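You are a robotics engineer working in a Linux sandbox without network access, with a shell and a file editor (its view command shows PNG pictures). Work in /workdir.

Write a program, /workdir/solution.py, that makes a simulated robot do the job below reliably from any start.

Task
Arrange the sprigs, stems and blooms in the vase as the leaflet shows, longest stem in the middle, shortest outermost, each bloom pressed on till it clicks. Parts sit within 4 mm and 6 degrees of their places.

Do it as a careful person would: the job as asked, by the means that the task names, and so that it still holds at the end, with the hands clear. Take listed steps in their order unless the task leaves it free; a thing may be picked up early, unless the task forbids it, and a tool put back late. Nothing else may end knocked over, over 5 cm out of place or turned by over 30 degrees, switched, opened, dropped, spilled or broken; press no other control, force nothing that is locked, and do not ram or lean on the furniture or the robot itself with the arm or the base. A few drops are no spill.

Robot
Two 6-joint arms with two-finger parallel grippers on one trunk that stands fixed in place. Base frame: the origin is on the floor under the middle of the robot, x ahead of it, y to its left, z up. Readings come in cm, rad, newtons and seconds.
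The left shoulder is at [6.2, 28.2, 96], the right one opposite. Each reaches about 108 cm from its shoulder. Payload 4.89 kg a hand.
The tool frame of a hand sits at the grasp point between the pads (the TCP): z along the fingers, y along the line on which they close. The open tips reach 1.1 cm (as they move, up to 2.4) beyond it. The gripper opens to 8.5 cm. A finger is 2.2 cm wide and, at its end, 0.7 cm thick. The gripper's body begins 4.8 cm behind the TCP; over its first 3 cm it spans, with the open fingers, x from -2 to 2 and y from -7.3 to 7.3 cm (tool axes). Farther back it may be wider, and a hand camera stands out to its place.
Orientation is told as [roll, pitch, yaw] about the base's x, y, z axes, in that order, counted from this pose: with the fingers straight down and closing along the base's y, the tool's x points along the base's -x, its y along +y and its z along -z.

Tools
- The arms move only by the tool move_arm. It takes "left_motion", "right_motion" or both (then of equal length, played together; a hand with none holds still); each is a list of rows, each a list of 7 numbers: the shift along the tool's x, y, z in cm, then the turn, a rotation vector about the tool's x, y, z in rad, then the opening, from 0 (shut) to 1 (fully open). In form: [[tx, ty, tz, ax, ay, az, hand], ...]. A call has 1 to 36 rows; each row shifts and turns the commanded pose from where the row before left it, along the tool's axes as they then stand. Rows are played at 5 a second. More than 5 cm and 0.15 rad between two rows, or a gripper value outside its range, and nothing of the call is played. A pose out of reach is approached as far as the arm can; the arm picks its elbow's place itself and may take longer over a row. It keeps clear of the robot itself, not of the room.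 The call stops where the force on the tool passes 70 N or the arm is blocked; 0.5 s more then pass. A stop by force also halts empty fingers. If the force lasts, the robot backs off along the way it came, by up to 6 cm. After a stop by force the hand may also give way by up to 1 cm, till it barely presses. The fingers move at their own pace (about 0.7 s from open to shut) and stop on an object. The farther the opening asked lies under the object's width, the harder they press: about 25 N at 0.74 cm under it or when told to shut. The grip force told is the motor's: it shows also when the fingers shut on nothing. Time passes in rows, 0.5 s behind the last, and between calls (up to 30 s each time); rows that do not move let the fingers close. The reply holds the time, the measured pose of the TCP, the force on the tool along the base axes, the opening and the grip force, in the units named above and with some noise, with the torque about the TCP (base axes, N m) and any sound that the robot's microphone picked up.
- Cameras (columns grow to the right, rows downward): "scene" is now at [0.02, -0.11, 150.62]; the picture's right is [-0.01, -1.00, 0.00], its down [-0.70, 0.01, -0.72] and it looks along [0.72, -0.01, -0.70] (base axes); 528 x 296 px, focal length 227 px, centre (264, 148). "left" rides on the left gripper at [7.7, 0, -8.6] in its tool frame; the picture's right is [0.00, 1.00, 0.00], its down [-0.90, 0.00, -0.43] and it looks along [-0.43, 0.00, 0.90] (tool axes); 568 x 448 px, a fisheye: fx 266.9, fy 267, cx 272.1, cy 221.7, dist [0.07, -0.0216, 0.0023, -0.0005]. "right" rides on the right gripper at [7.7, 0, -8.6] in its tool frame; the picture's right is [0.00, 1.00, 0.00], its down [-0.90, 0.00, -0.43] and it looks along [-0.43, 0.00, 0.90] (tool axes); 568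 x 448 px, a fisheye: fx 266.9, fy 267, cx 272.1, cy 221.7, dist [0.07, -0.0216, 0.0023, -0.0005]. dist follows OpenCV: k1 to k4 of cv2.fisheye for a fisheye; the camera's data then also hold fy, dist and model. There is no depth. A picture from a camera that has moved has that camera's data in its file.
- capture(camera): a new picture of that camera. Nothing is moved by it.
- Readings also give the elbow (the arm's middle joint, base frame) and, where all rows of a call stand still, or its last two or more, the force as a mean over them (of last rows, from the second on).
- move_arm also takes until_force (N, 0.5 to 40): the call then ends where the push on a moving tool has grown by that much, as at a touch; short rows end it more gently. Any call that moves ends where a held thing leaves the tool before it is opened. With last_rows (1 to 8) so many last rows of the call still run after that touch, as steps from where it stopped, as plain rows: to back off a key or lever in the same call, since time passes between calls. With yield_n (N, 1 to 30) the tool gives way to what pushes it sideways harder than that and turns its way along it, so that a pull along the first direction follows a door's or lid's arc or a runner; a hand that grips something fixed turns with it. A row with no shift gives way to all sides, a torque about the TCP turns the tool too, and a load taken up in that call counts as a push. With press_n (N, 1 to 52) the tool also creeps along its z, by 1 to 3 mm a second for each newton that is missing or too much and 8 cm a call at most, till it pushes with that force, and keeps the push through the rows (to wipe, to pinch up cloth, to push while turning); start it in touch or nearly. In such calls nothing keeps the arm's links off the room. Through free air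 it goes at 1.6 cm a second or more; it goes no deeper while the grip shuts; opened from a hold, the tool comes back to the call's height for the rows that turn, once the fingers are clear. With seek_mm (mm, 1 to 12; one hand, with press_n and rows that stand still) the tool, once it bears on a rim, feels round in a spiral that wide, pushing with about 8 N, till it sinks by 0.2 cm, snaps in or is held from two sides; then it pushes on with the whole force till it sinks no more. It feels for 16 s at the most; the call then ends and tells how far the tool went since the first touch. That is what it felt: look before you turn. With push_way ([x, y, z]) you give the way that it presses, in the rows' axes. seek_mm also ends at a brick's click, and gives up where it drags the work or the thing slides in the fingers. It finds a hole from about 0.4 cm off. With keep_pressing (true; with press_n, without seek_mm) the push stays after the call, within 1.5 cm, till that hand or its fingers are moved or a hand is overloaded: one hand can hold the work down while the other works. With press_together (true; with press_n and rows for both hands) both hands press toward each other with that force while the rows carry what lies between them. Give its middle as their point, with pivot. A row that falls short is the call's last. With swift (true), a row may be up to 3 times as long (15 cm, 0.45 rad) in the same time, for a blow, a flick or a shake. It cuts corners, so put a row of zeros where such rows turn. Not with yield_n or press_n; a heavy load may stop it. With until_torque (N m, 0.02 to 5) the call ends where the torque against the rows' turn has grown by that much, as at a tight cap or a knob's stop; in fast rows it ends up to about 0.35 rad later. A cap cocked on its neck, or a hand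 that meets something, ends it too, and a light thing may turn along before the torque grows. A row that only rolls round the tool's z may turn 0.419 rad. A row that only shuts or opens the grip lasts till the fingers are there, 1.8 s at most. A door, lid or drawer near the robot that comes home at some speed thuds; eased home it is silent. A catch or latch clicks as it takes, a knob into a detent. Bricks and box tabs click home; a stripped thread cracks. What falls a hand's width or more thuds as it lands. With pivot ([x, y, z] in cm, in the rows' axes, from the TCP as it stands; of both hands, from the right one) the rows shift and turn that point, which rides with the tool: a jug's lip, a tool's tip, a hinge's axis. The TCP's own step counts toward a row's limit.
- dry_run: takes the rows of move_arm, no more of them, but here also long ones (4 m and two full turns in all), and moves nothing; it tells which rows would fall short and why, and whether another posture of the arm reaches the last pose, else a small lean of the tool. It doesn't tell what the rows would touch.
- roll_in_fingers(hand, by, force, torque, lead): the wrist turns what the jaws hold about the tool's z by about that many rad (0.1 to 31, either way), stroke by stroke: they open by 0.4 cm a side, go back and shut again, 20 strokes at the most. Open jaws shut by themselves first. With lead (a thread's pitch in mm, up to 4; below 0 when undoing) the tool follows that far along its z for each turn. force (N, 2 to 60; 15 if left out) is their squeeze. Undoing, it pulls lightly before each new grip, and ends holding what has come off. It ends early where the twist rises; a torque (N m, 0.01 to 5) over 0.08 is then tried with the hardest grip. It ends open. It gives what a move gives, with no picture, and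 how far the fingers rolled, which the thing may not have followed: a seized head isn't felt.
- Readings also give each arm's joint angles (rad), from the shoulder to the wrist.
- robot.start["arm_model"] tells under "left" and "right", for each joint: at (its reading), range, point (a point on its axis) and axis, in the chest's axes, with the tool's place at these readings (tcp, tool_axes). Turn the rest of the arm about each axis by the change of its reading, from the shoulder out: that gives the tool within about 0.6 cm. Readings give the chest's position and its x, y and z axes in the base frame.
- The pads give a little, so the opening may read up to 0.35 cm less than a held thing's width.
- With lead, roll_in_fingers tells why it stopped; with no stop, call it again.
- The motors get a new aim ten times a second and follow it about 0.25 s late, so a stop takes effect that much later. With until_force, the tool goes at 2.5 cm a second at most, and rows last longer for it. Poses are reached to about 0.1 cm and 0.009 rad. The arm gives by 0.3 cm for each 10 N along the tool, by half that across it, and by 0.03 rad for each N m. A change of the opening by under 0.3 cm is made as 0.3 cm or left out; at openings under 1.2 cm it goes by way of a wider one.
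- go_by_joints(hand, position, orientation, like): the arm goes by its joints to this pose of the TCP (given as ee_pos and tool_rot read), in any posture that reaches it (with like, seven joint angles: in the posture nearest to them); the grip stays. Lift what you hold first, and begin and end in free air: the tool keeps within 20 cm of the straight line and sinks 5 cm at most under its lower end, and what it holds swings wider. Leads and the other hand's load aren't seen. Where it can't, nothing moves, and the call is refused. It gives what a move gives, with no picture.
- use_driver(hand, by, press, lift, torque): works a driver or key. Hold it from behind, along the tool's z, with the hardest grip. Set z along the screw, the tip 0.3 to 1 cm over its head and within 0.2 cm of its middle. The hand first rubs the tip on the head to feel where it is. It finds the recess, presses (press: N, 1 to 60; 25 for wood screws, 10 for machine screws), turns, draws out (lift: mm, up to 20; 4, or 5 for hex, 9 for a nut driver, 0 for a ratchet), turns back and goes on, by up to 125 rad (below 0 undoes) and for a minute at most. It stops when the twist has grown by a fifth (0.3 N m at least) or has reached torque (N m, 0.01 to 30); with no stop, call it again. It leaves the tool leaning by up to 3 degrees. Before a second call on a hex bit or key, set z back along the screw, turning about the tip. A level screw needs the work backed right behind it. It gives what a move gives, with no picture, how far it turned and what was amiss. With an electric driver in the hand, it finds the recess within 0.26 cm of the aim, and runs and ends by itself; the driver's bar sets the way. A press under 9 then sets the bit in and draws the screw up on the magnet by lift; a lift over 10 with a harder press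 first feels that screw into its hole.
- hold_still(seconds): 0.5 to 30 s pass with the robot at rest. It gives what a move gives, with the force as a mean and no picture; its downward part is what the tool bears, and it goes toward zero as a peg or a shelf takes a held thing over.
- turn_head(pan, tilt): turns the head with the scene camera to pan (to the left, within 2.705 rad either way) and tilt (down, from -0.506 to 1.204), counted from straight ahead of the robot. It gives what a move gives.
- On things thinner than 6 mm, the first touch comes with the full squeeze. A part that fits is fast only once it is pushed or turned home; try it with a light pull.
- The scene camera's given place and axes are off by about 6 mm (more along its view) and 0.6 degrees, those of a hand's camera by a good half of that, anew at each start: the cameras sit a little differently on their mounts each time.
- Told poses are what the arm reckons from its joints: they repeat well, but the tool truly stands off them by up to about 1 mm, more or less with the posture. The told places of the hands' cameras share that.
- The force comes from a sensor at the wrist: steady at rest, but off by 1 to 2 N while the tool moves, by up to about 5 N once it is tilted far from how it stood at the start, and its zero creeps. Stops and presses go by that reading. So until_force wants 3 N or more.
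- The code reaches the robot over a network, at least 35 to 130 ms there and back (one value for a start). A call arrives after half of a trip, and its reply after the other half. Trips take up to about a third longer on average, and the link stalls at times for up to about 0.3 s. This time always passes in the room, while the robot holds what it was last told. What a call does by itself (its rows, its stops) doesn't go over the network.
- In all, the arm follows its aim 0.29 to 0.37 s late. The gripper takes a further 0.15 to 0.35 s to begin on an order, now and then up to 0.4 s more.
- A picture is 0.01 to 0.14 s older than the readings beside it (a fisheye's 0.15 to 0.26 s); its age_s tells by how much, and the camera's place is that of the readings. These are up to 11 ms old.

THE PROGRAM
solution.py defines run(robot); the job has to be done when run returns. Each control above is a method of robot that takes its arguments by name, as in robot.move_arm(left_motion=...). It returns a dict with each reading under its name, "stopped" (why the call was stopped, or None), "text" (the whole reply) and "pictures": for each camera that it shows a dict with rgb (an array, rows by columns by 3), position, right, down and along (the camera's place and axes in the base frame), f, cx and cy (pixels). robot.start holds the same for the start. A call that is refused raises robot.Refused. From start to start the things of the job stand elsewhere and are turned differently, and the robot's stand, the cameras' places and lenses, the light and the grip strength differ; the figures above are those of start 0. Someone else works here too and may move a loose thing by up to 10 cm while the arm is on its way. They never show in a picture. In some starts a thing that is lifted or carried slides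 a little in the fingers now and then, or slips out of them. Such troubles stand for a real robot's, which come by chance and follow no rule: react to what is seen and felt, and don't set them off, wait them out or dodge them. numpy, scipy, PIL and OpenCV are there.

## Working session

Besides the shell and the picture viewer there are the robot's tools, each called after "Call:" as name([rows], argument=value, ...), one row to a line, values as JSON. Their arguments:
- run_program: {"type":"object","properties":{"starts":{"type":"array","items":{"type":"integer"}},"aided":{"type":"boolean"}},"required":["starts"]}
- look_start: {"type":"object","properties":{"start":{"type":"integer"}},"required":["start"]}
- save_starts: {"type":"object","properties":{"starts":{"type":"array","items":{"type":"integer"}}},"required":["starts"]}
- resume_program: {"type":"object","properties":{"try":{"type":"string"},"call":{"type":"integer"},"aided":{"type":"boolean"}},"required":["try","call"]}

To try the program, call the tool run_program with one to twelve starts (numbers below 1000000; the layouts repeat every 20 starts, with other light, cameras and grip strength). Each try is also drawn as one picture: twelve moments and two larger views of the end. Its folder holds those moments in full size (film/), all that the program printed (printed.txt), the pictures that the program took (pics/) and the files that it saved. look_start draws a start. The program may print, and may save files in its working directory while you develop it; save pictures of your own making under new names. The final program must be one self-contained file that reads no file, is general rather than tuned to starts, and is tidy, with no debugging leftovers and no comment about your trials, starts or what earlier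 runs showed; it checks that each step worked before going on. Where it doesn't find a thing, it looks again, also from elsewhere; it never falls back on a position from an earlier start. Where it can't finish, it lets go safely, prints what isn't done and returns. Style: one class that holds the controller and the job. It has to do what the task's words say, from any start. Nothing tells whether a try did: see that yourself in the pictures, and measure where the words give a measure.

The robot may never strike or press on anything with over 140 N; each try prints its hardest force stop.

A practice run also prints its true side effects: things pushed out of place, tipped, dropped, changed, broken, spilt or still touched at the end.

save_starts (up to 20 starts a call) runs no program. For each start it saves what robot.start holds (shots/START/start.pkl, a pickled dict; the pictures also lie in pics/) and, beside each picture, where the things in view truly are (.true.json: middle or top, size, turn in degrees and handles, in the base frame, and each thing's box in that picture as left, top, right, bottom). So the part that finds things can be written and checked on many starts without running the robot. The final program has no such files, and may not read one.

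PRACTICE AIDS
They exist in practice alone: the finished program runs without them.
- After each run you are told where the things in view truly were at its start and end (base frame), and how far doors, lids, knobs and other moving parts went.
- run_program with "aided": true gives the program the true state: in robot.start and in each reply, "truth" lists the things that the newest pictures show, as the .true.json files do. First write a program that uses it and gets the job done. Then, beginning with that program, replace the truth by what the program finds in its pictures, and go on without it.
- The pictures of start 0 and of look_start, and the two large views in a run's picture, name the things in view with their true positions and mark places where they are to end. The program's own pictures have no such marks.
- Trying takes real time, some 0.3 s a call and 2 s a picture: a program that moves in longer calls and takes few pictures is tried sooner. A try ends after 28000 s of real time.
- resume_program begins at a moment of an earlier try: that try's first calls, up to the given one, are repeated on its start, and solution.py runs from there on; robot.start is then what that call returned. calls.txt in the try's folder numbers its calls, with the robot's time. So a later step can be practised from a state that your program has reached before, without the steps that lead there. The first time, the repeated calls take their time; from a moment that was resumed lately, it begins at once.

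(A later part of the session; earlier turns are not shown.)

```bash
cd /workdir; cat src/80_job* src/99_run*
```

```text
    # ---------------------------------------------------------------- picking and handing over

    def fingers_on(self, hand, part):
        """Whether a hand's shut fingers stand as far apart as a part is wide."""
        return (3.9 if part.kind == "bloom" else 0.17) < self.gap(hand) < self.width(part) + 0.45 + part.by_leaves

    def holds(self, hand):
        """Whether a hand still has its part. One that has slipped out is noted as lost."""
        part = self.held[hand]
        if part and not self.fingers_on(hand, part):
            log('   LOST', part.name, self.gap(hand))
            self.release(hand)
        return self.held[hand] is not None

    def frame_held(self, hand):
        return self.tool(hand) @ self.held[hand].in_hand

    def close_on(self, hand, part, tool):
        """Moves the open hand to a pose, or down to what lies just under it, and shuts it. Tells if it has the part."""
        self.slide(hand, tool, 1.0, until_force=7)
        if np.linalg.norm((self.tool(hand) - tool)[:3, 3]) < 0.6:
            if self.from_fixtures(self.arm_balls(hand, self.joints(hand), load=False))[0] < 0.25:
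                self.slide(hand, shifted(self.tool(hand), -0.5 * UP), 0.06, until_force=TOUCH_FORCE)
            self.set_gap(hand, 0)
            if self.fingers_on(hand, part):
                return True
            self.set_gap(hand, self.width(part) + JAW_PLAY)
        self.withdraw(hand)
        return False

    def take_hold(self, hand, part, frame):
        """Takes note of a part that the fingers have shut on and so brought into their middle."""
        in_hand, flat = np.linalg.inv(self.tool(hand)) @ frame, np.array([1.0, 0.0, 1.0])
        if part.kind == "bloom":
            part.in_hand = shifted(in_hand, -carry(in_hand, CUP_MIDDLE * UP)[1] * LEFT)
        else:
            part.in_hand = line_frame(in_hand[:3, 3] * flat, unit(in_hand[:3, 2] * flat))
        self.held[hand] = part

    def withdraw(self, hand):
        self.slide(hand, self.backed(self.tool(hand), APPROACH), 1.2)

    def release(self, hand):
        """Opens a hand a little. Its part's place is unknown afterwards."""
        part = self.held[hand]
        self.set_gap(hand, self.width(part) + JAW_PLAY / 2)
        part.last_seen = carry(self.frame_held(hand), part.length / 2 * UP)
        self.held[hand] = part.in_hand = None

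    def pick(self, part):
        """Picks up a part, or a like one that lies better. Gives the hand that has it, or None."""
        alike = [other for other in self.loose() if other.name == part.name and other.frame is not None]
        alike.sort(key=lambda other: -carry(other.frame, other.length * UP)[2])
        for other in alike:
            part.frame, other.frame = other.frame, part.frame
            cost, hand, tool = self.plan_pick(part)
            log('PLAN', part.name, part.frame[:3, 3], part.frame[:3, 2], cost, hand, tool[:3, 3], tool[:3, 2])
            if np.isfinite(cost):
                break
            part.frame, other.frame = other.frame, part.frame
        else:
            return None
        self.set_gap(hand, self.width(part) + JAW_PLAY)
        if not self.bring(hand, self.inverse(hand, self.backed(tool, APPROACH))[0]) or self.forget_moved([self.take(hand)], [part]):
            return None
        frame = part.frame
        self.forget(part)
        if not self.close_on(hand, part, tool):
            return None
        self.take_hold(hand, part, frame)
        self.slide(hand, shifted(self.tool(hand), LIFT * UP), 1.2)
        return hand

    def sight_points(self, part, frame):
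        """The points of a held part that a camera has to see to measure it."""
        top = {"sprig": STALK, "stem": 6.0, "bloom": 1.0}[part.kind]
        return carry(frame, np.outer(np.linspace(0, top, 5), UP))

    def hand_over(self, giver):
        """Passes a part to the other hand, in a grip with which that hand can put it."""
        part, taker = self.held[giver], OTHER[giver]
        relative, costs = self.takings(part, part.in_hand, part.grips, part.put_costs[taker])
        place = self.meeting_place(giver, part, relative, costs) if len(costs) else None
        if place is None or not self.bring(giver, place):
            return False
        frame = self.frame_held(giver)
        points = carry(frame, np.outer(np.linspace(0, STALK if part.kind == "sprig" else part.length, 8), UP))
        views = self.look(taker, points, 2, (-10, 15, 40, 65), (15, 21), axis=frame[:3, 2])
        frame = self.measure_held(views, giver)
        log('   hand-over', self.frame_held(giver)[:3, 2:].T.ravel(), None if frame is None else frame[:3, 2:].T.ravel())
        if frame is not None:
            part.in_hand = np.linalg.inv(self.tool(giver)) @ frame
            relative, costs = self.takings(part, part.in_hand, part.grips, part.put_costs[taker])
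        if not self.holds(giver) or not len(costs):
            return False
        opened, tools = self.width(part) + JAW_PLAY, self.tool(giver) @ relative
        costs = costs + self.stage_costs(taker, part, [(self.backed(tools, back), opened, 1, 2) for back in (0, APPROACH)])
        live = np.isfinite(costs)
        arms = self.arm_balls(taker, self.inverse(taker, tools[live])), self.arm_balls(giver, self.joints(giver))
        costs[live] += np.where(np.minimum(self.between(arms[0][:, :14], arms[1]), self.between(arms[0], arms[1][:, :14])) > MARGIN, 0, np.inf)
        tool = tools[costs.argmin()]
        self.set_gap(taker, opened)
        if not (np.isfinite(costs.min()) and self.travel({taker: self.inverse(taker, self.backed(tool, APPROACH))[0]})
                and self.close_on(taker, part, tool)):
            return False
        self.take_hold(taker, part, self.frame_held(giver))
        self.held[giver] = None
        self.set_gap(giver, opened)
        self.withdraw(giver)
        self.set_gap(giver, IDLE_GAP)
        return True

    def lay_down(self, hand):
        """Lays a held part on a free spot of the table from which it can be picked up again."""
        part, options = self.held[hand], []
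        for _ in range(400):
            heading = turn(self.random.uniform(0, 2 * np.pi) * UP) @ AHEAD
            axis = unit(heading + {"sprig": 0.2, "stem": 0.0, "bloom": self.random.choice([0.8, 99])}[part.kind] * UP)
            frame = line_frame(np.r_[self.random.uniform([62, -35], [100, 45]), self.table + 0.7], axis)
            shadow = self.part_balls(part, frame) * [1, 1, 0, 1] + [0, 0, self.table + BOARD_TOP, 0]
            room = min(self.between(shadow[None], self.standing_balls())[0], self.over_table(shadow).min(),
                       *(self.from_box(shadow, *box).min() for box in self.boxes()))
            if room > 1.5:
                tools = self.around(frame, part.in_hand[None])[0]
                costs = self.stage_costs(hand, part, [(shifted(tools, rise * UP), self.width(part) + JAW_PLAY, 0.1, 0.4)
                                                      for rise in (0, LIFT)])
                if np.isfinite(costs.min()):
                    options.append([costs.min() - 0.5 * min(room, 5) + 0.05 * shadow[:, 0].max(), tools[costs.argmin()], frame])
        options = sorted(options, key=lambda option: option[0])[:6]
        for option in options:
            laid = SimpleNamespace(**{**vars(part), "frame": shifted(option[2], -0.3 * UP), "by_leaves": False})
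            option[0] += min(self.plan_pick(laid)[0], 9)
        log('LAY', [(round(o[0], 1), o[2][:2, 3]) for o in options])
        for _, tool, _ in sorted(options, key=lambda option: option[0]):
            if self.holds(hand) and self.bring(hand, self.inverse(hand, shifted(tool, LIFT * UP))[0]):
                self.slide(hand, shifted(tool, -UP), 0.5, until_force=4)
                break
        if self.held[hand]:
            self.release(hand)
            self.withdraw(hand)

    def move_aside(self, sprig):
        """Takes a sprig by its leaves and lays it where the fingers can get at its stalk."""
        sprig.by_leaves = True
        hand = self.pick(sprig)
        if hand:
            self.lay_down(hand)
        sprig.by_leaves = False

    # ---------------------------------------------------------------- putting

    def hover(self, hand, mouth, avoided=()):
        """Brings a held part over a mouth, with the tool turned away from the avoided poses if it can."""
        part = self.held[hand]
        tools, costs = (array[0] for array in self.put_costs(hand, part, part.in_hand[None], mouth, 48))
        joints = self.inverse(hand, shifted(tools, HOVER * UP))
        costs += 0.1 * np.nan_to_num(np.abs(joints - self.joints(hand)).max(1))
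        for tool in avoided:
            costs += 3 * (Rotation.from_matrix(tools[:, :3, :3] @ tool[:3, :3].T).magnitude() < 0.7)
        log('HOVER', hand, costs.min())
        return bool(np.isfinite(costs.min())) and self.bring(hand, joints[costs.argmin()])

    def measure_foot(self, views, hand):
        """Finds exactly how the foot of a held part lies in the hand. Tells whether the views show it."""
        part, expected = self.held[hand], self.frame_held(hand)
        if part.kind == "bloom":
            frame = self.measure_bloom(views, part.name, expected, neck_needed=True)
        else:
            frame = self.align_rod(views, expected, (0.3, 6.0), [(0.0, 1)], 0.0, hand)
        log('AIM', len(views), 'expected', expected[:3, 2:].T.ravel(), 'seen', None if frame is None else frame[:3, 2:].T.ravel())
        if frame is not None:
            part.in_hand = np.linalg.inv(self.tool(hand)) @ frame
        return frame is not None

    def measure_stem(self, views, stem, bare):
        """Finds how a placed stem stands, from its upper part. Tells whether the views show it."""
        top = stem.length - PIN
        frame = self.align_rod(views, stem.frame, (top - 5.6, top - 0.3), [(top, -1)] * bare, top if bare else None)
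        log('   stem', None if frame is None else (frame[:3, 2], carry(frame, stem.length * UP) - carry(self.place_of(stem), stem.length * UP)))
        if frame is not None:
            stem.frame = frame
        return frame is not None

    def aim(self, hand, foot=True, place=True):
        """Measures the foot of a held part, its place, or both in the same views. Tells whether that worked."""
        part, views = self.held[hand], []
        stem = self.stem_of(part) if part.kind == "bloom" else None
        marks = np.outer([-3, -2, -1], UP) if stem else 0.6 * np.array([AHEAD, -AHEAD, LEFT, -LEFT])
        points = np.vstack([carry(self.mouth_of(part), marks)] * place + [self.sight_points(part, self.frame_held(hand))] * foot)
        for _ in range(2):
            views += self.look(OTHER[hand], points, 2, (-8, 5, 18) if stem else (20, 32, 45), (12, 16, 21),
                               axis=UP, without=[stem], apart=1.1, beside=views)
            if not self.holds(hand) or len(views) < 2:
                break
            if (not foot or self.measure_foot(views, hand)) and (
                    not place or (self.measure_stem(views, stem, True) if stem else self.refine_vase(views, part.hole))):
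                return True
        return False

    def aim_apart(self, hand, avoided):
        """Measures a held part in the open, then its place, and brings it back there. Tells whether that worked."""
        log('APART')
        x, y, _ = self.vase[:3, 3]
        aside = pose(position=[min(x, 76), y + (12 if hand == "left" else -12), self.table + 27])
        if not (self.holds(hand) and self.hover(hand, aside) and self.aim(hand, place=False)):
            return False
        if not self.aim(hand, foot=False):
            self.follow_vase(self.look_over(self.vase[:3, 3], 12))
            return False
        return self.hover(hand, self.mouth_of(self.held[hand]), avoided)

    def lined_up(self, hand, frame):
        """The tool's pose that gives the held part a frame's foot and axis with the least turn."""
        now = self.frame_held(hand)
        return pose(swing(now[:3, 2], frame[:3, 2]) @ now[:3, :3], frame[:3, 3]) @ np.linalg.inv(self.held[hand].in_hand)

    def enter(self, hand):
        """Lowers a part into its hole or onto its pin, feeling round if it meets the rim. Tells whether it is in."""
        part = self.held[hand]
        if part.kind == "bloom":
            stem = self.stem_of(part)
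            mouth, spacing, step, deepest, force = stem.frame @ pose(position=stem.length * UP), 0.13, 0.08, 1.15, TOUCH_FORCE
        else:
            mouth, spacing, step, deepest, force = self.mouth_of(part), 0.2, 0.15, 0.9, ROD_FORCE
        tool, axis = self.lined_up(hand, mouth), mouth[:3, 2]
        if angle(self.frame_held(hand)[:3, 2], axis) > 0.25 or not np.isfinite(
                self.put_costs(hand, part, part.in_hand[None], tool @ part.in_hand, 1)[1].min()):
            return False
        self.park(OTHER[hand])
        if not self.holds(hand) or not self.slide(hand, shifted(tool, HOVER * axis), 0.7):
            return False
        offsets = np.vstack([np.zeros(3), turn(np.outer([0, 3, 1, 4, 2, 5], np.pi / 3 * UP))[:, :, 0]]) * spacing
        for offset in offsets:
            if not self.settle(hand, shifted(tool, offset + 0.35 * axis), part.in_hand[:3, 3]):
                break
            free = self.slide(hand, shifted(self.tool(hand), -(self.height_over(hand, mouth) + deepest) * axis), step, until_force=force)
            depth = -self.height_over(hand, mouth)
            log('   ENTER', offset, free, round(depth, 2))
            if not self.holds(hand):
                return False
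            if part.kind == "bloom" and not free and depth > 0.33:
                return True
            if part.kind != "bloom" and depth > 0.5:
                self.slide(hand, shifted(self.tool(hand), (depth - STROKES[part.kind]) * axis), 0.3, until_force=force)
                if self.height_over(hand, mouth) < -1.6:
                    return True
            self.slide(hand, shifted(self.tool(hand), (0.35 - self.height_over(hand, mouth)) * axis), 0.4)
            if depth > 0.5:
                break
        self.slide(hand, shifted(self.tool(hand), HOVER * axis), 0.7)
        return False

    def height_over(self, hand, mouth):
        return (self.frame_held(hand) - mouth)[:3, 3] @ mouth[:3, 2]

    def press(self, hand):
        """Sets the stem upright under the held bloom and presses the bloom on."""
        stem = self.stem_of(self.held[hand]).frame
        upright = pose(swing(stem[:3, 2], UP) @ stem[:3, :3], stem[:3, 3])
        self.slide(hand, upright @ np.linalg.inv(stem) @ self.tool(hand), 0.2, rest=1)
        self.slide(hand, shifted(self.tool(hand), -1.6 * UP), 0.1, until_force=PRESS_FORCE)

    def push_home(self, bloom):
        """Pushes a bloom that sits on its pin home with the tips of the shut fingers, and listens for its click."""
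        for views in self.look_round(carry(bloom.frame, CUP_MIDDLE * UP)[None], (30, 50), (16, 21), [bloom]):
            frame = self.measure_bloom(views, bloom.name, bloom.frame)
            if frame is not None:
                break
        else:
            return
        slants = np.radians([-50, -35, -20, 0, 20, 35, 50])
        axes = turn(np.outer(slants, LEFT)) * [-1, 1, -1]
        corners = self.tip_reach(0) * UP + 0.9 * np.outer(np.sign(slants), AHEAD)
        grips = pose(axes, corners - (bloom.length - CUP_MIDDLE) * axes[:, :, 2])
        tools = self.around(pose(position=carry(frame, CUP_MIDDLE * UP)), grips)
        cost, hand, best = self.best_hand(bloom, [(shifted(tools, rise * UP), 0.0, 0.1, 1.0) for rise in (-1, 3)],
                                          np.abs(slants)[:, None])
        log('PUSH', hand, cost, slants[best[0]], frame[:3, 2:].T.ravel())
        self.set_gap(hand, 0)
        self.clicked = False
        if np.isfinite(cost) and self.bring(hand, self.inverse(hand, shifted(tools[best], 3 * UP))[0]):
            self.slide(hand, shifted(tools[best], 0.6 * UP), 0.5, until_force=5)
            self.slide(hand, shifted(self.tool(hand), -3.4 * UP), 0.1, until_force=PUSH_FORCE)
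            self.slide(hand, shifted(self.tool(hand), 4 * UP), 0.6)
        bloom.clicked = self.clicked
        self.set_gap(hand, IDLE_GAP)

    def finish(self, hand):
        """Presses a bloom home, lets go of the part, and checks that it stays in its place."""
        part, self.clicked = self.held[hand], False
        if part.kind == "bloom":
            self.press(hand)
        self.release(hand)
        self.withdraw(hand)
        part.placed, part.clicked, part.frame = True, self.clicked, self.place_of(part)
        share = self.agreement([self.take(hand)], part, part.frame, LEAN)
        self.set_gap(hand, IDLE_GAP)
        log('   FINISH', part.name, self.clicked, share)
        if not share > 0.8:
            self.inspect([part])
        if part.placed and part.kind == "bloom":
            self.perfect(part)

    def deliver(self, hand):
        """Brings a held part to its place, by way of the other hand if need be."""
        avoided = []
        for _ in range(9):
            if not self.holds(hand):
                return
            if not self.hover(hand, self.mouth_of(self.held[hand]), avoided):
                if self.holds(hand) and self.hand_over(hand):
                    hand, avoided = OTHER[hand], []
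                continue
            hovering = self.tool(hand)
            if not (self.aim(hand) or self.aim_apart(hand, avoided)):
                avoided.append(hovering)
            elif self.enter(hand):
                return self.finish(hand)
        if self.holds(hand):
            self.lay_down(hand)

    # ---------------------------------------------------------------- standing flowers upright

    def lean_of(self, bloom):
        """The level offset of a placed bloom from its place, or None if the cameras can't tell."""
        stem = self.stem_of(bloom)
        points = carry(self.place_of(stem), np.outer(stem.length - np.arange(2, 6.5), UP))
        for views in self.look_round(points, (0, 12, 25), (14, 19), [stem]):
            if self.measure_stem(views, stem, False):
                middle = (stem.length - SOCKET + bloom.length / 2) * UP
                return (carry(stem.frame, middle) - carry(self.place_of(stem), middle)) * [1, 1, 0]
        return None

    def plan_nudge(self, bloom, lean):
        """The hand, and its tool's last pose and way, that best push a leaning bloom back between two finger tips."""
        slants = np.radians([-60, -40, -20, -3, 3, 20, 40, 60])
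        axes, sides = turn(np.outer(slants, LEFT)) * [-1, 1, -1], np.sign(slants)[:, None]
        corners, ways = self.tip_reach(NUDGE_GAP) * UP - 0.9 * sides * AHEAD, sides * axes[:, :, 0]
        grips = pose(axes, corners + np.sqrt(CUP_RADIUS ** 2 - NUDGE_GAP ** 2 / 4) * ways - 2.4 * axes[:, :, 2])
        tools = self.around(self.place_of(bloom), grips, 36)
        ways = (tools[..., :3, :3] @ ways[:, None, :, None])[..., 0]
        stages = [(shifted(tools, -back * ways), NUDGE_GAP, 0.3, 0.8) for back in (0, NUDGE_RUN)]
        awry = angle(ways, -unit(lean))
        cost, hand, best = self.best_hand(bloom, stages, 3 * np.minimum(awry, 0.6))
        log('NUDGE', hand, cost, 'awry', awry[best], ways[best], tools[best][:3, 2])
        return (hand, tools[best], ways[best]) if np.isfinite(cost) else None

    def tip(self, bloom, lean, toward):
        """Takes hold of a leaning bloom and leaves it leaning toward another side."""
        grips, awkward, _ = self.grips(bloom)
        foot, middle = self.place_of(self.stem_of(bloom))[:3, 3], carry(self.place_of(bloom), bloom.length / 2 * UP)
        tools = self.around(shifted(self.place_of(bloom), lean), grips)
        rotation = swing(unit(middle + lean - foot), unit(middle + 0.55 * toward - foot))
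        tipping, opened = pose(rotation, foot - rotation @ foot), self.width(bloom) + JAW_PLAY
        stages = [(self.backed(poses, back), opened, 0.1, 0.7) for poses in (tools, tipping @ tools) for back in (0, APPROACH)]
        cost, hand, best = self.best_hand(bloom, stages, awkward[:, None])
        tool = tools[best]
        log('TIP', hand, cost, tool[:3, 2])
        self.set_gap(hand, opened)
        if (np.isfinite(cost) and self.bring(hand, self.inverse(hand, self.backed(tool, APPROACH))[0])
                and self.close_on(hand, bloom, tool)):
            self.slide(hand, tipping @ self.tool(hand), 0.2, until_force=5)
            self.set_gap(hand, opened)
            self.withdraw(hand)
        self.set_gap(hand, IDLE_GAP)

    def nudge(self, hand, tool, way):
        """Moves two finger tips slowly along a way to a pose, and back."""
        self.set_gap(hand, NUDGE_GAP)
        start = shifted(tool, -NUDGE_RUN * way)
        if self.bring(hand, self.inverse(hand, start)[0]) and self.settle(hand, shifted(tool, -1.2 * way)):
            self.slide(hand, tool, 0.06, rest=6, until_force=5)
            self.slide(hand, shifted(start, -way), 0.3)
        self.set_gap(hand, IDLE_GAP)

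    def stand_up(self, bloom):
        """Nudges a flower that leans in its hole till it stands upright on its foot. Tells whether it was touched."""
        for nudges in range(5):
            lean = self.lean_of(bloom)
            log('LEAN', bloom.name, lean, tr(self, bloom.name), self.place_of(bloom)[:2, 3])
            bloom.upright = lean is not None and np.linalg.norm(lean) < UPRIGHT
            if bloom.upright or nudges == 4 or lean is None or not (plan := self.plan_nudge(bloom, lean)):
                return nudges > 0
            hand, tool, way = plan
            if angle(way, -unit(lean)) > 0.6:
                self.tip(bloom, lean, -way)
            self.nudge(hand, tool, way)

    def perfect(self, bloom):
        """Sees to it that a placed bloom has clicked and stands upright. Tells whether it had to be touched."""
        touched = not bloom.clicked
        for _ in range(2):
            if not bloom.clicked:
                self.push_home(bloom)
        return self.stand_up(bloom) or touched

    # ---------------------------------------------------------------- the job

    def inspect(self, parts):
        """Looks at placed parts from several sides, and takes those that aren't there for lost."""
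        points = np.array([carry(part.frame, (part.length - 2.5) * UP) for part in parts])
        *_, views = self.look_round(points, (20, 35, 50), (20, 27), self.parts)
        for part in parts:
            share = self.agreement(views, part, self.place_of(part), LEAN)
            log('   INSPECT', part.name, share)
            if share < 0.6:
                self.forget(part)

    def do_step(self, part):
        """Tries several times to bring a part to its place. Tells whether it is there."""
        for attempt in range(8):
            if part.placed:
                break
            lost = [other for other in self.loose() if other.frame is None and other.last_seen is not None]
            if lost or part.frame is None:
                self.search([other.last_seen for other in lost[:2]])
                for other in lost:
                    other.last_seen = None
            hand = self.pick(part)
            if hand:
                self.deliver(hand)
            elif part.kind == "sprig" and (part.frame is not None or attempt % 3 == 2):
                self.move_aside(part)
            if not part.placed and part.frame is not None:
                self.forget(part)
            for hand in HANDS:
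                self.set_gap(hand, IDLE_GAP)
        return part.placed

    def arrange(self):
        """Does the leaflet's steps, then goes over the whole arrangement till nothing in it needs a touch."""
        for _ in range(4):
            finished = all(self.do_step(part) for part in self.parts)
            placed = [part for part in self.parts if part.placed]
            touched = [self.perfect(part) for part in placed if part.kind == "bloom"]
            if placed:
                self.inspect(placed)
            if not finished or (not any(touched) and all(part.placed for part in placed)):
                break

    def run(self):
        if self.explore():
            self.arrange()
        for hand in HANDS:
            self.park(hand)
        undone = []
        for part in self.parts:
            if not part.placed:
                undone.append(f"a {part.name} {part.kind} isn't in its place")
            elif part.kind == "bloom" and not (part.clicked and part.upright):
                undone.append(f"the {part.name} bloom " + ("may lean" if part.clicked else "didn't click"))
        print("Not done: " + "; ".join(undone) if undone else "All parts are in their places.")
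def run(robot):
    FlowerArranger(robot).run()
```

```bash
cd /workdir; cat dev/dbg.py dev/t2.py dev/t4.py dev/off.py dev/sm.sh dev/lg.sh dev/build.sh dev/ed.py; ls runs | tail -30; df -h /workdir | tail -1
```

```text
# ======================= development wrapper
import pickle as _pk, time as _tm
np.set_printoptions(precision=2, suppress=True, linewidth=200)
def log(*a): print(*a, file=open('log.txt', 'a'))
class Tap:
    def __init__(s, robot):
        s.r = robot; s.start = robot.start; s.Refused = robot.Refused; s.n = 0; s.last = robot.start; s.job = None
    def __getattr__(s, name):
        def call(**kw):
            r = getattr(s.r, name)(**kw); s.n += 1
            if name == 'capture':
                p = r['pictures'][kw['camera']]
                _pk.dump(dict(picture=p, hand=kw['camera'], state={k: v for k, v in s.last.items() if k not in ('pictures', 'text')}, truth=r.get('truth'),
                              fix=s.job and s.job.lens_fix, vase=s.job and s.job.vase), open(f'c{s.n:03d}.pkl', 'wb'))
                log(s.n, 'capture', kw['camera'])
            elif 'time' in r:
                s.last = r
                extra = [l for l in r['text'].split('\n') if not l.startswith(('left_', 'right_', 'chest', 'head', 'time', 'left j', 'right j', 'stopped'))]
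                hs = [h for h in HANDS if h + '_motion' in kw] or HANDS
                log(s.n, name[:4], 't', r['time'], {k: (len(v) if 'motion' in k else v) for k, v in kw.items()},
                    *[f"| {h[0]} {np.round(r[h + '_ee_pos'], 2).tolist()} {np.round(r[h + '_tool_rot'], 3).tolist()} F{r[h + '_wrist_force']} gap {r[h + '_finger_gap']} {r[h + '_grip_force']}" for h in hs], r['stopped'] or '', extra or '')
            return r
        return call
def said(job):
    return [l for l in job.state['text'].split('\n') if not l.startswith(('left_', 'right_', 'chest', 'head', 'time', 'left j', 'right j'))]
def tr(job, key, zmin=0):
    return [(t['name'], t['centre'], t['yaw'], t['tilt']) for t in (job.state.get('truth') or []) if key in t['name'] and t['centre'][2] > zmin]
def rpy(r, p=(0, 0, 0)):
    return pose(Rotation.from_euler('xyz', np.radians(r)).as_matrix() * [-1, 1, -1], np.array(p, float))
def save(job, name):
    _pk.dump({k: v for k, v in job.__dict__.items() if k not in ('robot', 'state', 'do_step')}, open(name, 'wb'))

def run(robot):
    t0 = _tm.time(); c0 = _tm.process_time()
    tap = Tap(robot); job = tap.job = FlowerArranger(tap)
    step = job.do_step
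    def do_step(part):
        if not part.placed:
            log('STEP', part.name, part.hole, 'call', tap.n, 'cpu', round(_tm.process_time() - c0))
            save(job, f'job{tap.n:03d}.pkl')
        return step(part)
    job.do_step = do_step
    job.run()
    print('real', round(_tm.time() - t0), 'cpu', round(_tm.process_time() - c0), 'sim', job.state['time'], 'calls', tap.n)

def restore(tap, name):
    job = tap.job = FlowerArranger.__new__(FlowerArranger)
    job.__dict__.update(_pk.load(open(name, 'rb'))); job.robot, job.state = tap, tap.start
    for p in job.parts: p.__dict__.setdefault('upright', False)
    for h in HANDS: job.opening[h] = 0.0 if job.state[h + '_grip_force'] > 10 else job.gap(h) / FULL_GAP
    return job
def run(robot):
    t0 = _tm.time(); tap = Tap(robot); job = restore(tap, '/workdir/runs/018_start22/job044.pkl')
    stem, bloom = job.parts[11], job.parts[12]
    job.vase[:2, 3] += np.array([79.82, 9.79]) - job.place_of(stem)[:2, 3]
    stem.placed, stem.frame, bloom.placed, bloom.frame = True, job.place_of(stem), True, job.place_of(bloom)
    hand = 'left'
    def note(*a):
        job.state = tap.hold_still(seconds=.5)
        T = [(t['name'][:5], np.array(t['centre']) - [*job.place_of(bloom)[:2, 3], 0], t['tilt']) for t in job.state['truth'] if t['centre'][2] > 82 and ('bloom' in t['name'] or 'stem' in t['name'])]
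        log('X', *a, *[f'{n} {c} t{t}' for n, c, t in T])
    job.withdraw(hand); job.set_gap(hand, IDLE_GAP); note('start')
    for k in range(2):
        if not job.clicked: job.push_home(hand, bloom); note('pushed', job.clicked)
    def lean(): return np.r_[np.array([t['centre'] for t in job.state['truth'] if 'orange' in t['name']][0])[:2] - job.place_of(bloom)[:2, 3], 0]
    for k, extra in enumerate((0, .15, .3, .15, .3, 0)):
        if np.linalg.norm(lean()) < .33:
            a = job.random.uniform(0, 6.3)
            job.tip(bloom, lean(), np.array([np.cos(a), np.sin(a), 0])); note('tipped', np.cos(a), np.sin(a))
        hand, tool, way = job.plan_nudge(bloom, lean())
        job.set_gap(hand, NUDGE_GAP); start = shifted(tool, -NUDGE_RUN * way)
        job.bring(hand, job.inverse(hand, start)[0]); job.settle(hand, shifted(tool, -1.1 * way))
        for at in (-.4, -.2, extra):
            job.slide(hand, shifted(tool, at * way), 0.06, rest=1, until_force=5)
            off = (job.tool(hand) - tool)[:3, 3]; side = np.cross(UP, way)
            log('X   at', round(off @ way, 2), round(off @ side, 2), round(off[2], 2), 'gap', job.gap(hand), 'bloom', round(lean() @ way, 2), round(lean() @ side, 2), job.state['stopped'])
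        job.slide(hand, shifted(start, -way), 0.3); note('after')
    print('real', round(_tm.time() - t0), 'sim', job.state['time'])
import sys,pickle,glob,json,time,os
sys.path.insert(0,'/workdir/dev')
os.system('cat /workdir/src/*.py > /workdir/dev/sol.py')
from sol import *
import sol; sol.log=lambda *a: None
np.set_printoptions(precision=2,suppress=True,linewidth=200)
def job_for(s):
    return FlowerArranger(SimpleNamespace(start=pickle.load(open(f'/workdir/shots/{s%20}/start.pkl','rb')),Refused=RuntimeError))
def view_of(job,f,fix=True):
    c=pickle.load(open(f,'rb'))
    job.state=c['state']
    if 'picture' in c:
        if fix and c['fix']: job.lens_fix=c['fix']
        v=job.make_view(c['hand'],c['picture'])
    else: v=job.make_view(c['hand'],c)
    v.state=c['state']; v.truth=c.get('truth'); v.vase=c.get('vase'); v.file=f
    return v
def loaded(jobfile, capfile=None, start=0):
    job=FlowerArranger.__new__(FlowerArranger); job.__dict__.update(pickle.load(open(jobfile,'rb')))
    if 'lens' not in job.__dict__: job.lens=pickle.load(open(f'/workdir/shots/{start}/start.pkl','rb'))['pictures']
    if 'leaflet' not in job.__dict__: job.leaflet=job.leaflet_box(pose(position=[130,5,74]),60)
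    if capfile: job.state=pickle.load(open(capfile,'rb'))['state']
    return job
def dataset(d):
    import re
    d='/workdir/runs/'+d; job=loaded(d+'/job.pkl'); job.truth=pickle.load(open(d+'/truth.pkl','rb')); groups={}; key='calib'
    import mock
    for t in mock.truth_of(int(d.split('start')[-1])):
        if not any(u['name']==t['name'] and np.linalg.norm(np.subtract(u['centre'],t['centre']))<1 for u in job.truth): job.truth.append(t)
    for l in open(d+'/log.txt'):
        w=l.split()
        if w[0]=='SURVEY': key='survey'
        elif w[0]=='LEAFLET': key='leaflet'
        elif w[0]=='CLOSE': key=(w[1]+' '+w[2],tuple(json.loads(l[l.index('['):l.index(']')+1])))
        elif w[1]=='capture':
            v=view_of(job,f'{d}/c{int(w[0]):03d}.pkl',fix=False); groups.setdefault(key,[]).append(v)
    return job,groups
SETS=sorted(os.path.basename(d) for d in glob.glob('/workdir/runs/01[56]_*'))
def grid(ims,cols,out='/tmp/a.png'):
    ims=[np.clip(i,0,255).astype(np.uint8) for i in ims]
    while len(ims)%cols: ims.append(0*ims[0])
    cv2.imwrite(out,np.vstack([np.hstack(ims[i:i+cols]) for i in range(0,len(ims),cols)])[...,::-1])
def true_frame(t):
    c=np.array(t['centre'],float); R=turn(np.radians(t['yaw'])*UP); n=t['name']
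    L=LENGTHS['sprig' if 'sprig' in n else 'bloom' if 'bloom' in n else n.split()[0]]
    return c,L,t['tilt']
#!/bin/bash
# sm.sh rundir : one line per step
grep -E "^[0-9]+ (move|capture)|^STEP|ENTER|^AIM|^LEAN|^NUDGE|^TIP|^PUSH|LOST|moved|hand-over|^APART|^LAY|FINISH|INSPECT|^PLAN|^HOVER|thud" runs/$1/log.txt | sed -E "s/array//g; s/np.float64//g; s/[][(),']/ /g; s/  */ /g" | awk '
/^[0-9]+ (move|capture)/{c=$1; if($0~/thud/) printf " THUD@%s", c; if($0~/held thing left/) printf " LEFT@%s", c; if($0~/70 N|blocked/) printf " HARD@%s", c; next}
/^STEP/{printf "\n%s %s:", c, $2; n=$2} /^PLAN/{printf " P%.1f%s", $9, substr($10,1,1)} /^HOVER/{if($3=="inf") printf " Hinf"}
/^AIM/{printf " A%s%s", $2, ($NF=="None"?"x":"")} /ENTER/{if($(NF-1)=="True"&&$NF>.5) printf " in"; else printf " %s%s", ($(NF-1)=="True"?"f":""), $NF}
/^LEAN/{if($2!=n){printf " | %s %s", c, $2; n=$2}; if($3=="None") printf " L?"; else printf " L%.2f", sqrt($3*$3+$4*$4)} /^NUDGE/{printf " n"} /^TIP/{printf " TIP"} /^PUSH/{printf " PUSH%.1f", $3}
/LOST/{printf " LOST@%s", c} /^ moved/{printf " moved-%s@%s", $2, c} /hand-over/{printf " HO%s", ($NF=="None"?"x":"")} /^APART/{printf " APART"} /^LAY/{printf " LAY"}
/FINISH/{if($4<.8||$4=="nan") printf " F%.1f", $4; if($3=="False" && $2~/pink|red|yellow|purple|orange/) printf " NOCLICK"} /INSPECT/{if($3<.85||$3=="nan") printf " I-%s%.1f", $2, $3} END{print ""}'
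#!/bin/bash
# lg.sh rundir fromcall tocall : compact log
awk -v a=$2 -v b=$3 '/^[0-9]+ (move|capture|hold)/{n=$1} n>=a && n<=b' runs/$1/log.txt | grep -vE "^rod|^    (True|False)|^ +[0-9.]+ +[0-9.]+ |edges|^ [0-9]\.[0-9 ]" | sed "s/array//g; s/np.float64//g; s/_motion//g; s/'//g; s/  */ /g; s/the force on the tool changed by as much as was asked.*nearly/FORCE/; s/stopped in row \([0-9]*\) ([a-z]* hand): the force on the tool changed.*\(heard: [a-z]*\)/STOP\1 \2/; s/stopped in row \([0-9]*\) ([a-z]* hand): the force on the tool changed.*/STOP\1/" | cut -c1-${4:-190}
#!/bin/bash
# build.sh [extra files]: src + extras -> solution.py ; src alone -> dev/sol.py
cd /workdir; cat src/*.py > dev/sol.py; cat src/*.py "$@" > solution.py; python3 -m py_compile solution.py
def sub(name,*pairs):
    import glob
    p=glob.glob(f'/workdir/src/{name}*')[0]; s=open(p).read()
    for a,b in zip(pairs[::2],pairs[1::2]):
        assert s.count(a)==1,(name,s.count(a),a)
        s=s.replace(a,b)
    open(p,'w').write(s)
def method(name,fn,new):
    """replace a whole method"""
    import glob,re
    p=glob.glob(f'/workdir/src/{name}*')[0]; s=open(p).read()
    m=re.search(r'(    @staticmethod\n)?    def '+fn+r'\(.*?\n\n(?=    (def |@|# ---))|(    @staticmethod\n)?    def '+fn+r'\(.*\Z',s,re.S); assert m,fn
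    s=s[:m.start()]+(new.strip('\n')+'\n\n' if new.strip() else '')+s[m.end():]
    open(p,'w').write(s)
017_start25
017_start26
018_start20
018_start21
018_start22
018_start23
018_start25
018_start26
019_start22
020_start22
021_start24
021_start28
021_start31
021_start32
021_start34
021_start38
022_start20
023_start20
024_start21
024_start23
024_start24
024_start25
024_start27
024_start28
024_start29
024_start30
024_start33
024_start34
024_start35
024_start37
/dev/vda        252G  6.8G   75G   9% /
```

```bash
cd /workdir; for s in 21 23 35; do echo == $s; grep -n -E "LEAN|^.{0,12}   stem|NUDGE|TIP" runs/024_start$s/printed.txt | cut -c1-200 | tail -42; done
```

```text
== 21
== 23
== 35
```

```bash
cd /workdir; for s in 21 23 35; do echo == $s; grep -E "^LEAN|^   stem|^NUDGE|^TIP|capture" runs/024_start$s/log.txt | sed "s/array//g; s/np.float64//g; s/  */ /g" | awk '/capture/{c=$1; next} {print c, $0}' | cut -c1-190 | grep -A0 -E "LEAN|NUDGE|TIP" | tail -42; done
```

```text
== 21
694 LEAN purple [ 0.03 -0.1 -0. ] [('purple bloom', [90.0, 8.4, 91.9], -143.0, 0)] [89.93 8.53]
--
698 LEAN orange [0.38 0.31 0. ] [('orange bloom', [87.3, 11.3, 94.9], -136.0, 2)] [86.82 11.04]
698 NUDGE left 2.148048155246171 awry 2.1270559380920453 [ 0.95 -0.33 0. ] [ 0.32 -0.11 -0.94]
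698 TIP left 0.5545480269303171 [ 0.26 -0.04 -0.97]
--
717 LEAN orange [1.24 0.06 0. ] [('orange bloom', [86.9, 10.8, 94.9], -136.0, 1)] [86.82 11.04]
717 NUDGE right 2.1836014689983028 awry 2.651134309845651 [0.86 0.52 0. ] [ 0.29 0.18 -0.94]
717 TIP left 0.6991715800028678 [ 0.26 -0.04 -0.97]
--
736 LEAN orange [0.84 0.02 0. ] [('orange bloom', [87.8, 11.1, 94.9], -101.0, 3)] [86.82 11.04]
736 NUDGE left 2.145648155246171 awry 2.7904062385469017 [ 0.95 -0.33 0. ] [ 0.32 -0.11 -0.94]
736 TIP left 0.5548206639193753 [ 0.26 -0.04 -0.97]
--
755 LEAN orange [ 0.12 -0.22 0. ] [('orange bloom', [87.1, 10.9, 94.9], -101.0, 1)] [86.82 11.04]
--
773 LEAN pink [ 0.07 -0.1 -0. ] [('pink bloom', [80.7, 16.0, 88.9], -156.0, 0)] [80.61 16.08]
--
777 LEAN red [ 0. 0.01 -0. ] [('red bloom', [93.1, 6.0, 88.9], -5.0, 0)] [93.04 6.01]
--
782 LEAN yellow [ 0.01 -0.1 -0. ] [('yellow bloom', [83.8, 13.5, 91.9], -141.0, 0)] [83.71 13.56]
--
786 LEAN purple [-0.02 -0.13 -0. ] [('purple bloom', [90.0, 8.4, 91.9], -143.0, 0)] [89.93 8.53]
--
790 LEAN orange [ 0.13 -0.27 0. ] [('orange bloom', [87.1, 10.9, 94.9], -101.0, 1)] [86.82 11.04]
790 NUDGE right 2.1844014689983027 awry 1.4801635859598639 [0.86 0.52 0. ] [ 0.29 0.18 -0.94]
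790 TIP left 0.7416363937031878 [ 0.24 0.09 -0.97]
--
809 LEAN orange [-0.06 0.66 0. ] [('orange bloom', [86.8, 11.7, 94.9], -102.0, 2)] [86.82 11.04]
809 NUDGE left 0.8955144407453441 awry 0.09783334912511557 [ 0.19 -0.98 -0. ] [ 0.01 -0.05 -1. ]
--
821 LEAN orange [ 0.15 -0.19 0. ] [('orange bloom', [87.1, 10.9, 94.9], -102.0, 1)] [86.82 11.04]
--
839 LEAN pink [ 0.04 -0.11 -0. ] [('pink bloom', [80.7, 16.0, 88.9], -156.0, 0)] [80.61 16.08]
--
845 LEAN red [ 0.05 -0.02 -0. ] [('red bloom', [93.2, 6.0, 88.9], -5.0, 0)] [93.04 6.01]
--
849 LEAN yellow [ 0. -0.13 -0. ] [('yellow bloom', [83.8, 13.5, 91.9], -141.0, 0)] [83.71 13.56]
--
853 LEAN purple [-0.02 -0.07 -0. ] [('purple bloom', [90.0, 8.4, 91.9], -143.0, 0)] [89.93 8.53]
--
857 LEAN orange [ 0.13 -0.22 0. ] [('orange bloom', [87.1, 10.9, 94.9], -102.0, 1)] [86.82 11.04]
== 23
--
734 LEAN red [0.01 0.01 0. ] [('red bloom', [90.5, 16.9, 88.9], -123.0, 0)] [90.48 17.02]
--
739 LEAN yellow [-0.62 1.23 0. ] [('yellow bloom', [81.1, 9.6, 91.9], -126.0, 1)] [81.12 9.51]
739 NUDGE left 0.7986289253070009 awry 0.03248304862412202 [ 0.48 -0.88 -0. ] [ 0.31 -0.56 -0.77]
--
754 LEAN yellow [-1.14 1.99 0. ] [('yellow bloom', [81.0, 9.5, 91.9], -126.0, 0)] [81.12 9.51]
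754 NUDGE left 0.8571939425618226 awry 0.019354517400212715 [ 0.48 -0.88 -0. ] [ 0.31 -0.56 -0.77]
--
764 LEAN yellow [-0.93 1.14 0. ] [('yellow bloom', [81.1, 8.8, 91.9], -126.0, 2)] [81.12 9.51]
764 NUDGE left 0.8163708775043735 awry 0.010013303931966536 [ 0.63 -0.78 -0. ] [ 0.4 -0.5 -0.77]
--
775 LEAN yellow [-1.43 0.94 0. ] [('yellow bloom', [81.1, 8.8, 91.9], -126.0, 2)] [81.12 9.51]
775 NUDGE left 0.6540287446376691 awry 0.03373520681888161 [ 0.85 -0.52 -0. ] [ 0.04 -0.03 -1. ]
--
785 LEAN yellow [-1.14 1.88 0. ] [('yellow bloom', [81.3, 8.9, 91.9], -126.0, 2)] [81.12 9.51]
--
789 LEAN purple [-0.05 -0.11 -0. ] [('purple bloom', [87.3, 14.3, 91.9], -117.0, 0)] [87.36 14.52]
--
793 LEAN orange [-0.15 -0.03 -0. ] [('orange bloom', [84.1, 11.8, 94.9], -86.0, 0)] [84.24 12.02]
--
806 LEAN pink [-0.06 -0.16 0. ] [('pink bloom', [77.9, 6.8, 88.9], -60.0, 0)] [78. 7.01]
--
810 LEAN red [-0. -0.03 0. ] [('red bloom', [90.5, 16.9, 88.9], -123.0, 0)] [90.48 17.02]
--
814 LEAN yellow [-0.47 2.65 0. ] [('yellow bloom', [81.3, 8.9, 91.9], -126.0, 2)] [81.12 9.51]
814 NUDGE left 1.3791179469320844 awry 0.1508956548388415 [ 0.32 -0.95 -0. ] [ 0.28 -0.82 -0.5 ]
--
831 LEAN yellow [-0.83 2.15 0. ] [('yellow bloom', [81.3, 8.9, 91.9], -126.0, 2)] [81.12 9.51]
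831 NUDGE left 1.0540301766652016 awry 0.04250098456787427 [ 0.32 -0.95 -0. ] [ 0.28 -0.82 -0.5 ]
--
842 LEAN yellow [-0.72 1.19 0. ] [('yellow bloom', [81.3, 8.9, 91.9], -126.0, 2)] [81.12 9.51]
842 NUDGE left 0.9677347671172054 awry 0.043401458918673676 [ 0.48 -0.88 -0. ] [ 0.31 -0.56 -0.77]
--
852 LEAN yellow [-1.24 2.02 0. ] [('yellow bloom', [81.3, 8.9, 91.9], -126.0, 2)] [81.12 9.51]
852 NUDGE left 1.0132917926714942 awry 0.04858713410343661 [ 0.48 -0.88 -0. ] [ 0.31 -0.56 -0.77]
--
864 LEAN yellow [-1.22 1.94 0. ] [('yellow bloom', [81.3, 8.9, 91.9], -126.0, 2)] [81.12 9.51]
--
868 LEAN purple [-0.07 -0.08 -0. ] [('purple bloom', [87.3, 14.3, 91.9], -117.0, 0)] [87.36 14.52]
--
872 LEAN orange [-0.21 -0. -0. ] [('orange bloom', [84.1, 11.8, 94.9], -86.0, 0)] [84.24 12.02]
== 35
--
685 LEAN purple [ 0.06 -0.12 -0. ] [('purple bloom', [83.9, 11.2, 91.9], -115.0, 1)] [83.54 11.36]
--
689 LEAN orange [-0.66 0.12 0. ] [('orange bloom', [81.9, 7.6, 94.9], -73.0, 2)] [82.26 7.57]
689 NUDGE left 0.5855548071319912 awry 0.02979343865635172 [ 0.99 -0.15 0. ] [ 0.34 -0.05 -0.94]
--
703 LEAN orange [-0.7 0.1 0. ] [('orange bloom', [81.9, 7.6, 94.9], -73.0, 2)] [82.26 7.57]
703 NUDGE left 0.5171291300493027 awry 0.006984879628788906 [ 0.99 -0.15 0. ] [ 0.34 -0.05 -0.94]
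--
713 LEAN orange [-0.11 -0.02 0. ] [('orange bloom', [82.4, 7.5, 94.9], -73.0, 0)] [82.26 7.57]
--
726 LEAN pink [0.1 0.08 0. ] [('pink bloom', [79.9, 0.1, 88.9], -160.0, 1)] [79.69 -0. ]
--
730 LEAN red [-0.01 -0.13 0. ] [('red bloom', [84.9, 15.1, 88.9], -149.0, 0)] [84.82 15.15]
--
734 LEAN yellow [-2.05 1.14 0. ] [('yellow bloom', [80.7, 4.0, 91.9], -18.0, 2)] [80.97 3.79]
734 NUDGE left 0.6295130592922158 awry 0.004979250260363652 [ 0.88 -0.48 -0. ] [ 0.56 -0.31 -0.77]
--
746 LEAN yellow [-0.56 0.08 0. ] [('yellow bloom', [80.6, 3.8, 91.9], -18.0, 2)] [80.97 3.79]
746 NUDGE right 0.5137660548268455 awry 0.0023540880081963284 [ 0.99 -0.15 0. ] [ 0.34 -0.05 -0.94]
--
762 LEAN yellow [-0.5 0.13 0. ] [('yellow bloom', [80.6, 3.9, 91.9], -18.0, 2)] [80.97 3.79]
762 NUDGE left 0.7760692688190332 awry 0.09559480654361253 [ 0.99 -0.15 0. ] [ 0.34 -0.05 -0.94]
--
772 LEAN yellow [-0.06 -0. 0. ] [('yellow bloom', [81.2, 3.7, 91.9], -18.0, 0)] [80.97 3.79]
--
776 LEAN purple [-0. -0.11 -0. ] [('purple bloom', [83.9, 11.2, 91.9], -115.0, 1)] [83.54 11.36]
--
780 LEAN orange [-0.62 0.01 0. ] [('orange bloom', [81.9, 7.6, 94.9], -73.0, 2)] [82.26 7.57]
780 NUDGE right 0.5726874122949008 awry 0.03468749131006301 [1. 0.02 0. ] [ 0.34 0.01 -0.94]
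--
791 LEAN orange [0.12 0. 0. ] [('orange bloom', [82.5, 7.6, 94.9], -73.0, 0)] [82.26 7.57]
--
804 LEAN pink [0.07 0.03 0. ] [('pink bloom', [79.9, 0.0, 88.9], -160.0, 0)] [79.69 -0. ]
--
808 LEAN red [-0.11 -0.09 0. ] [('red bloom', [84.9, 15.1, 88.9], -149.0, 0)] [84.82 15.15]
--
812 LEAN yellow [-0.07 0.08 0. ] [('yellow bloom', [81.1, 3.8, 91.9], -18.0, 0)] [80.97 3.79]
--
816 LEAN purple [ 0.13 -0.16 -0. ] [('purple bloom', [83.9, 11.2, 91.9], -115.0, 1)] [83.54 11.36]
--
820 LEAN orange [-0.01 0.04 0. ] [('orange bloom', [82.5, 7.6, 94.9], -73.0, 0)] [82.26 7.57]
```

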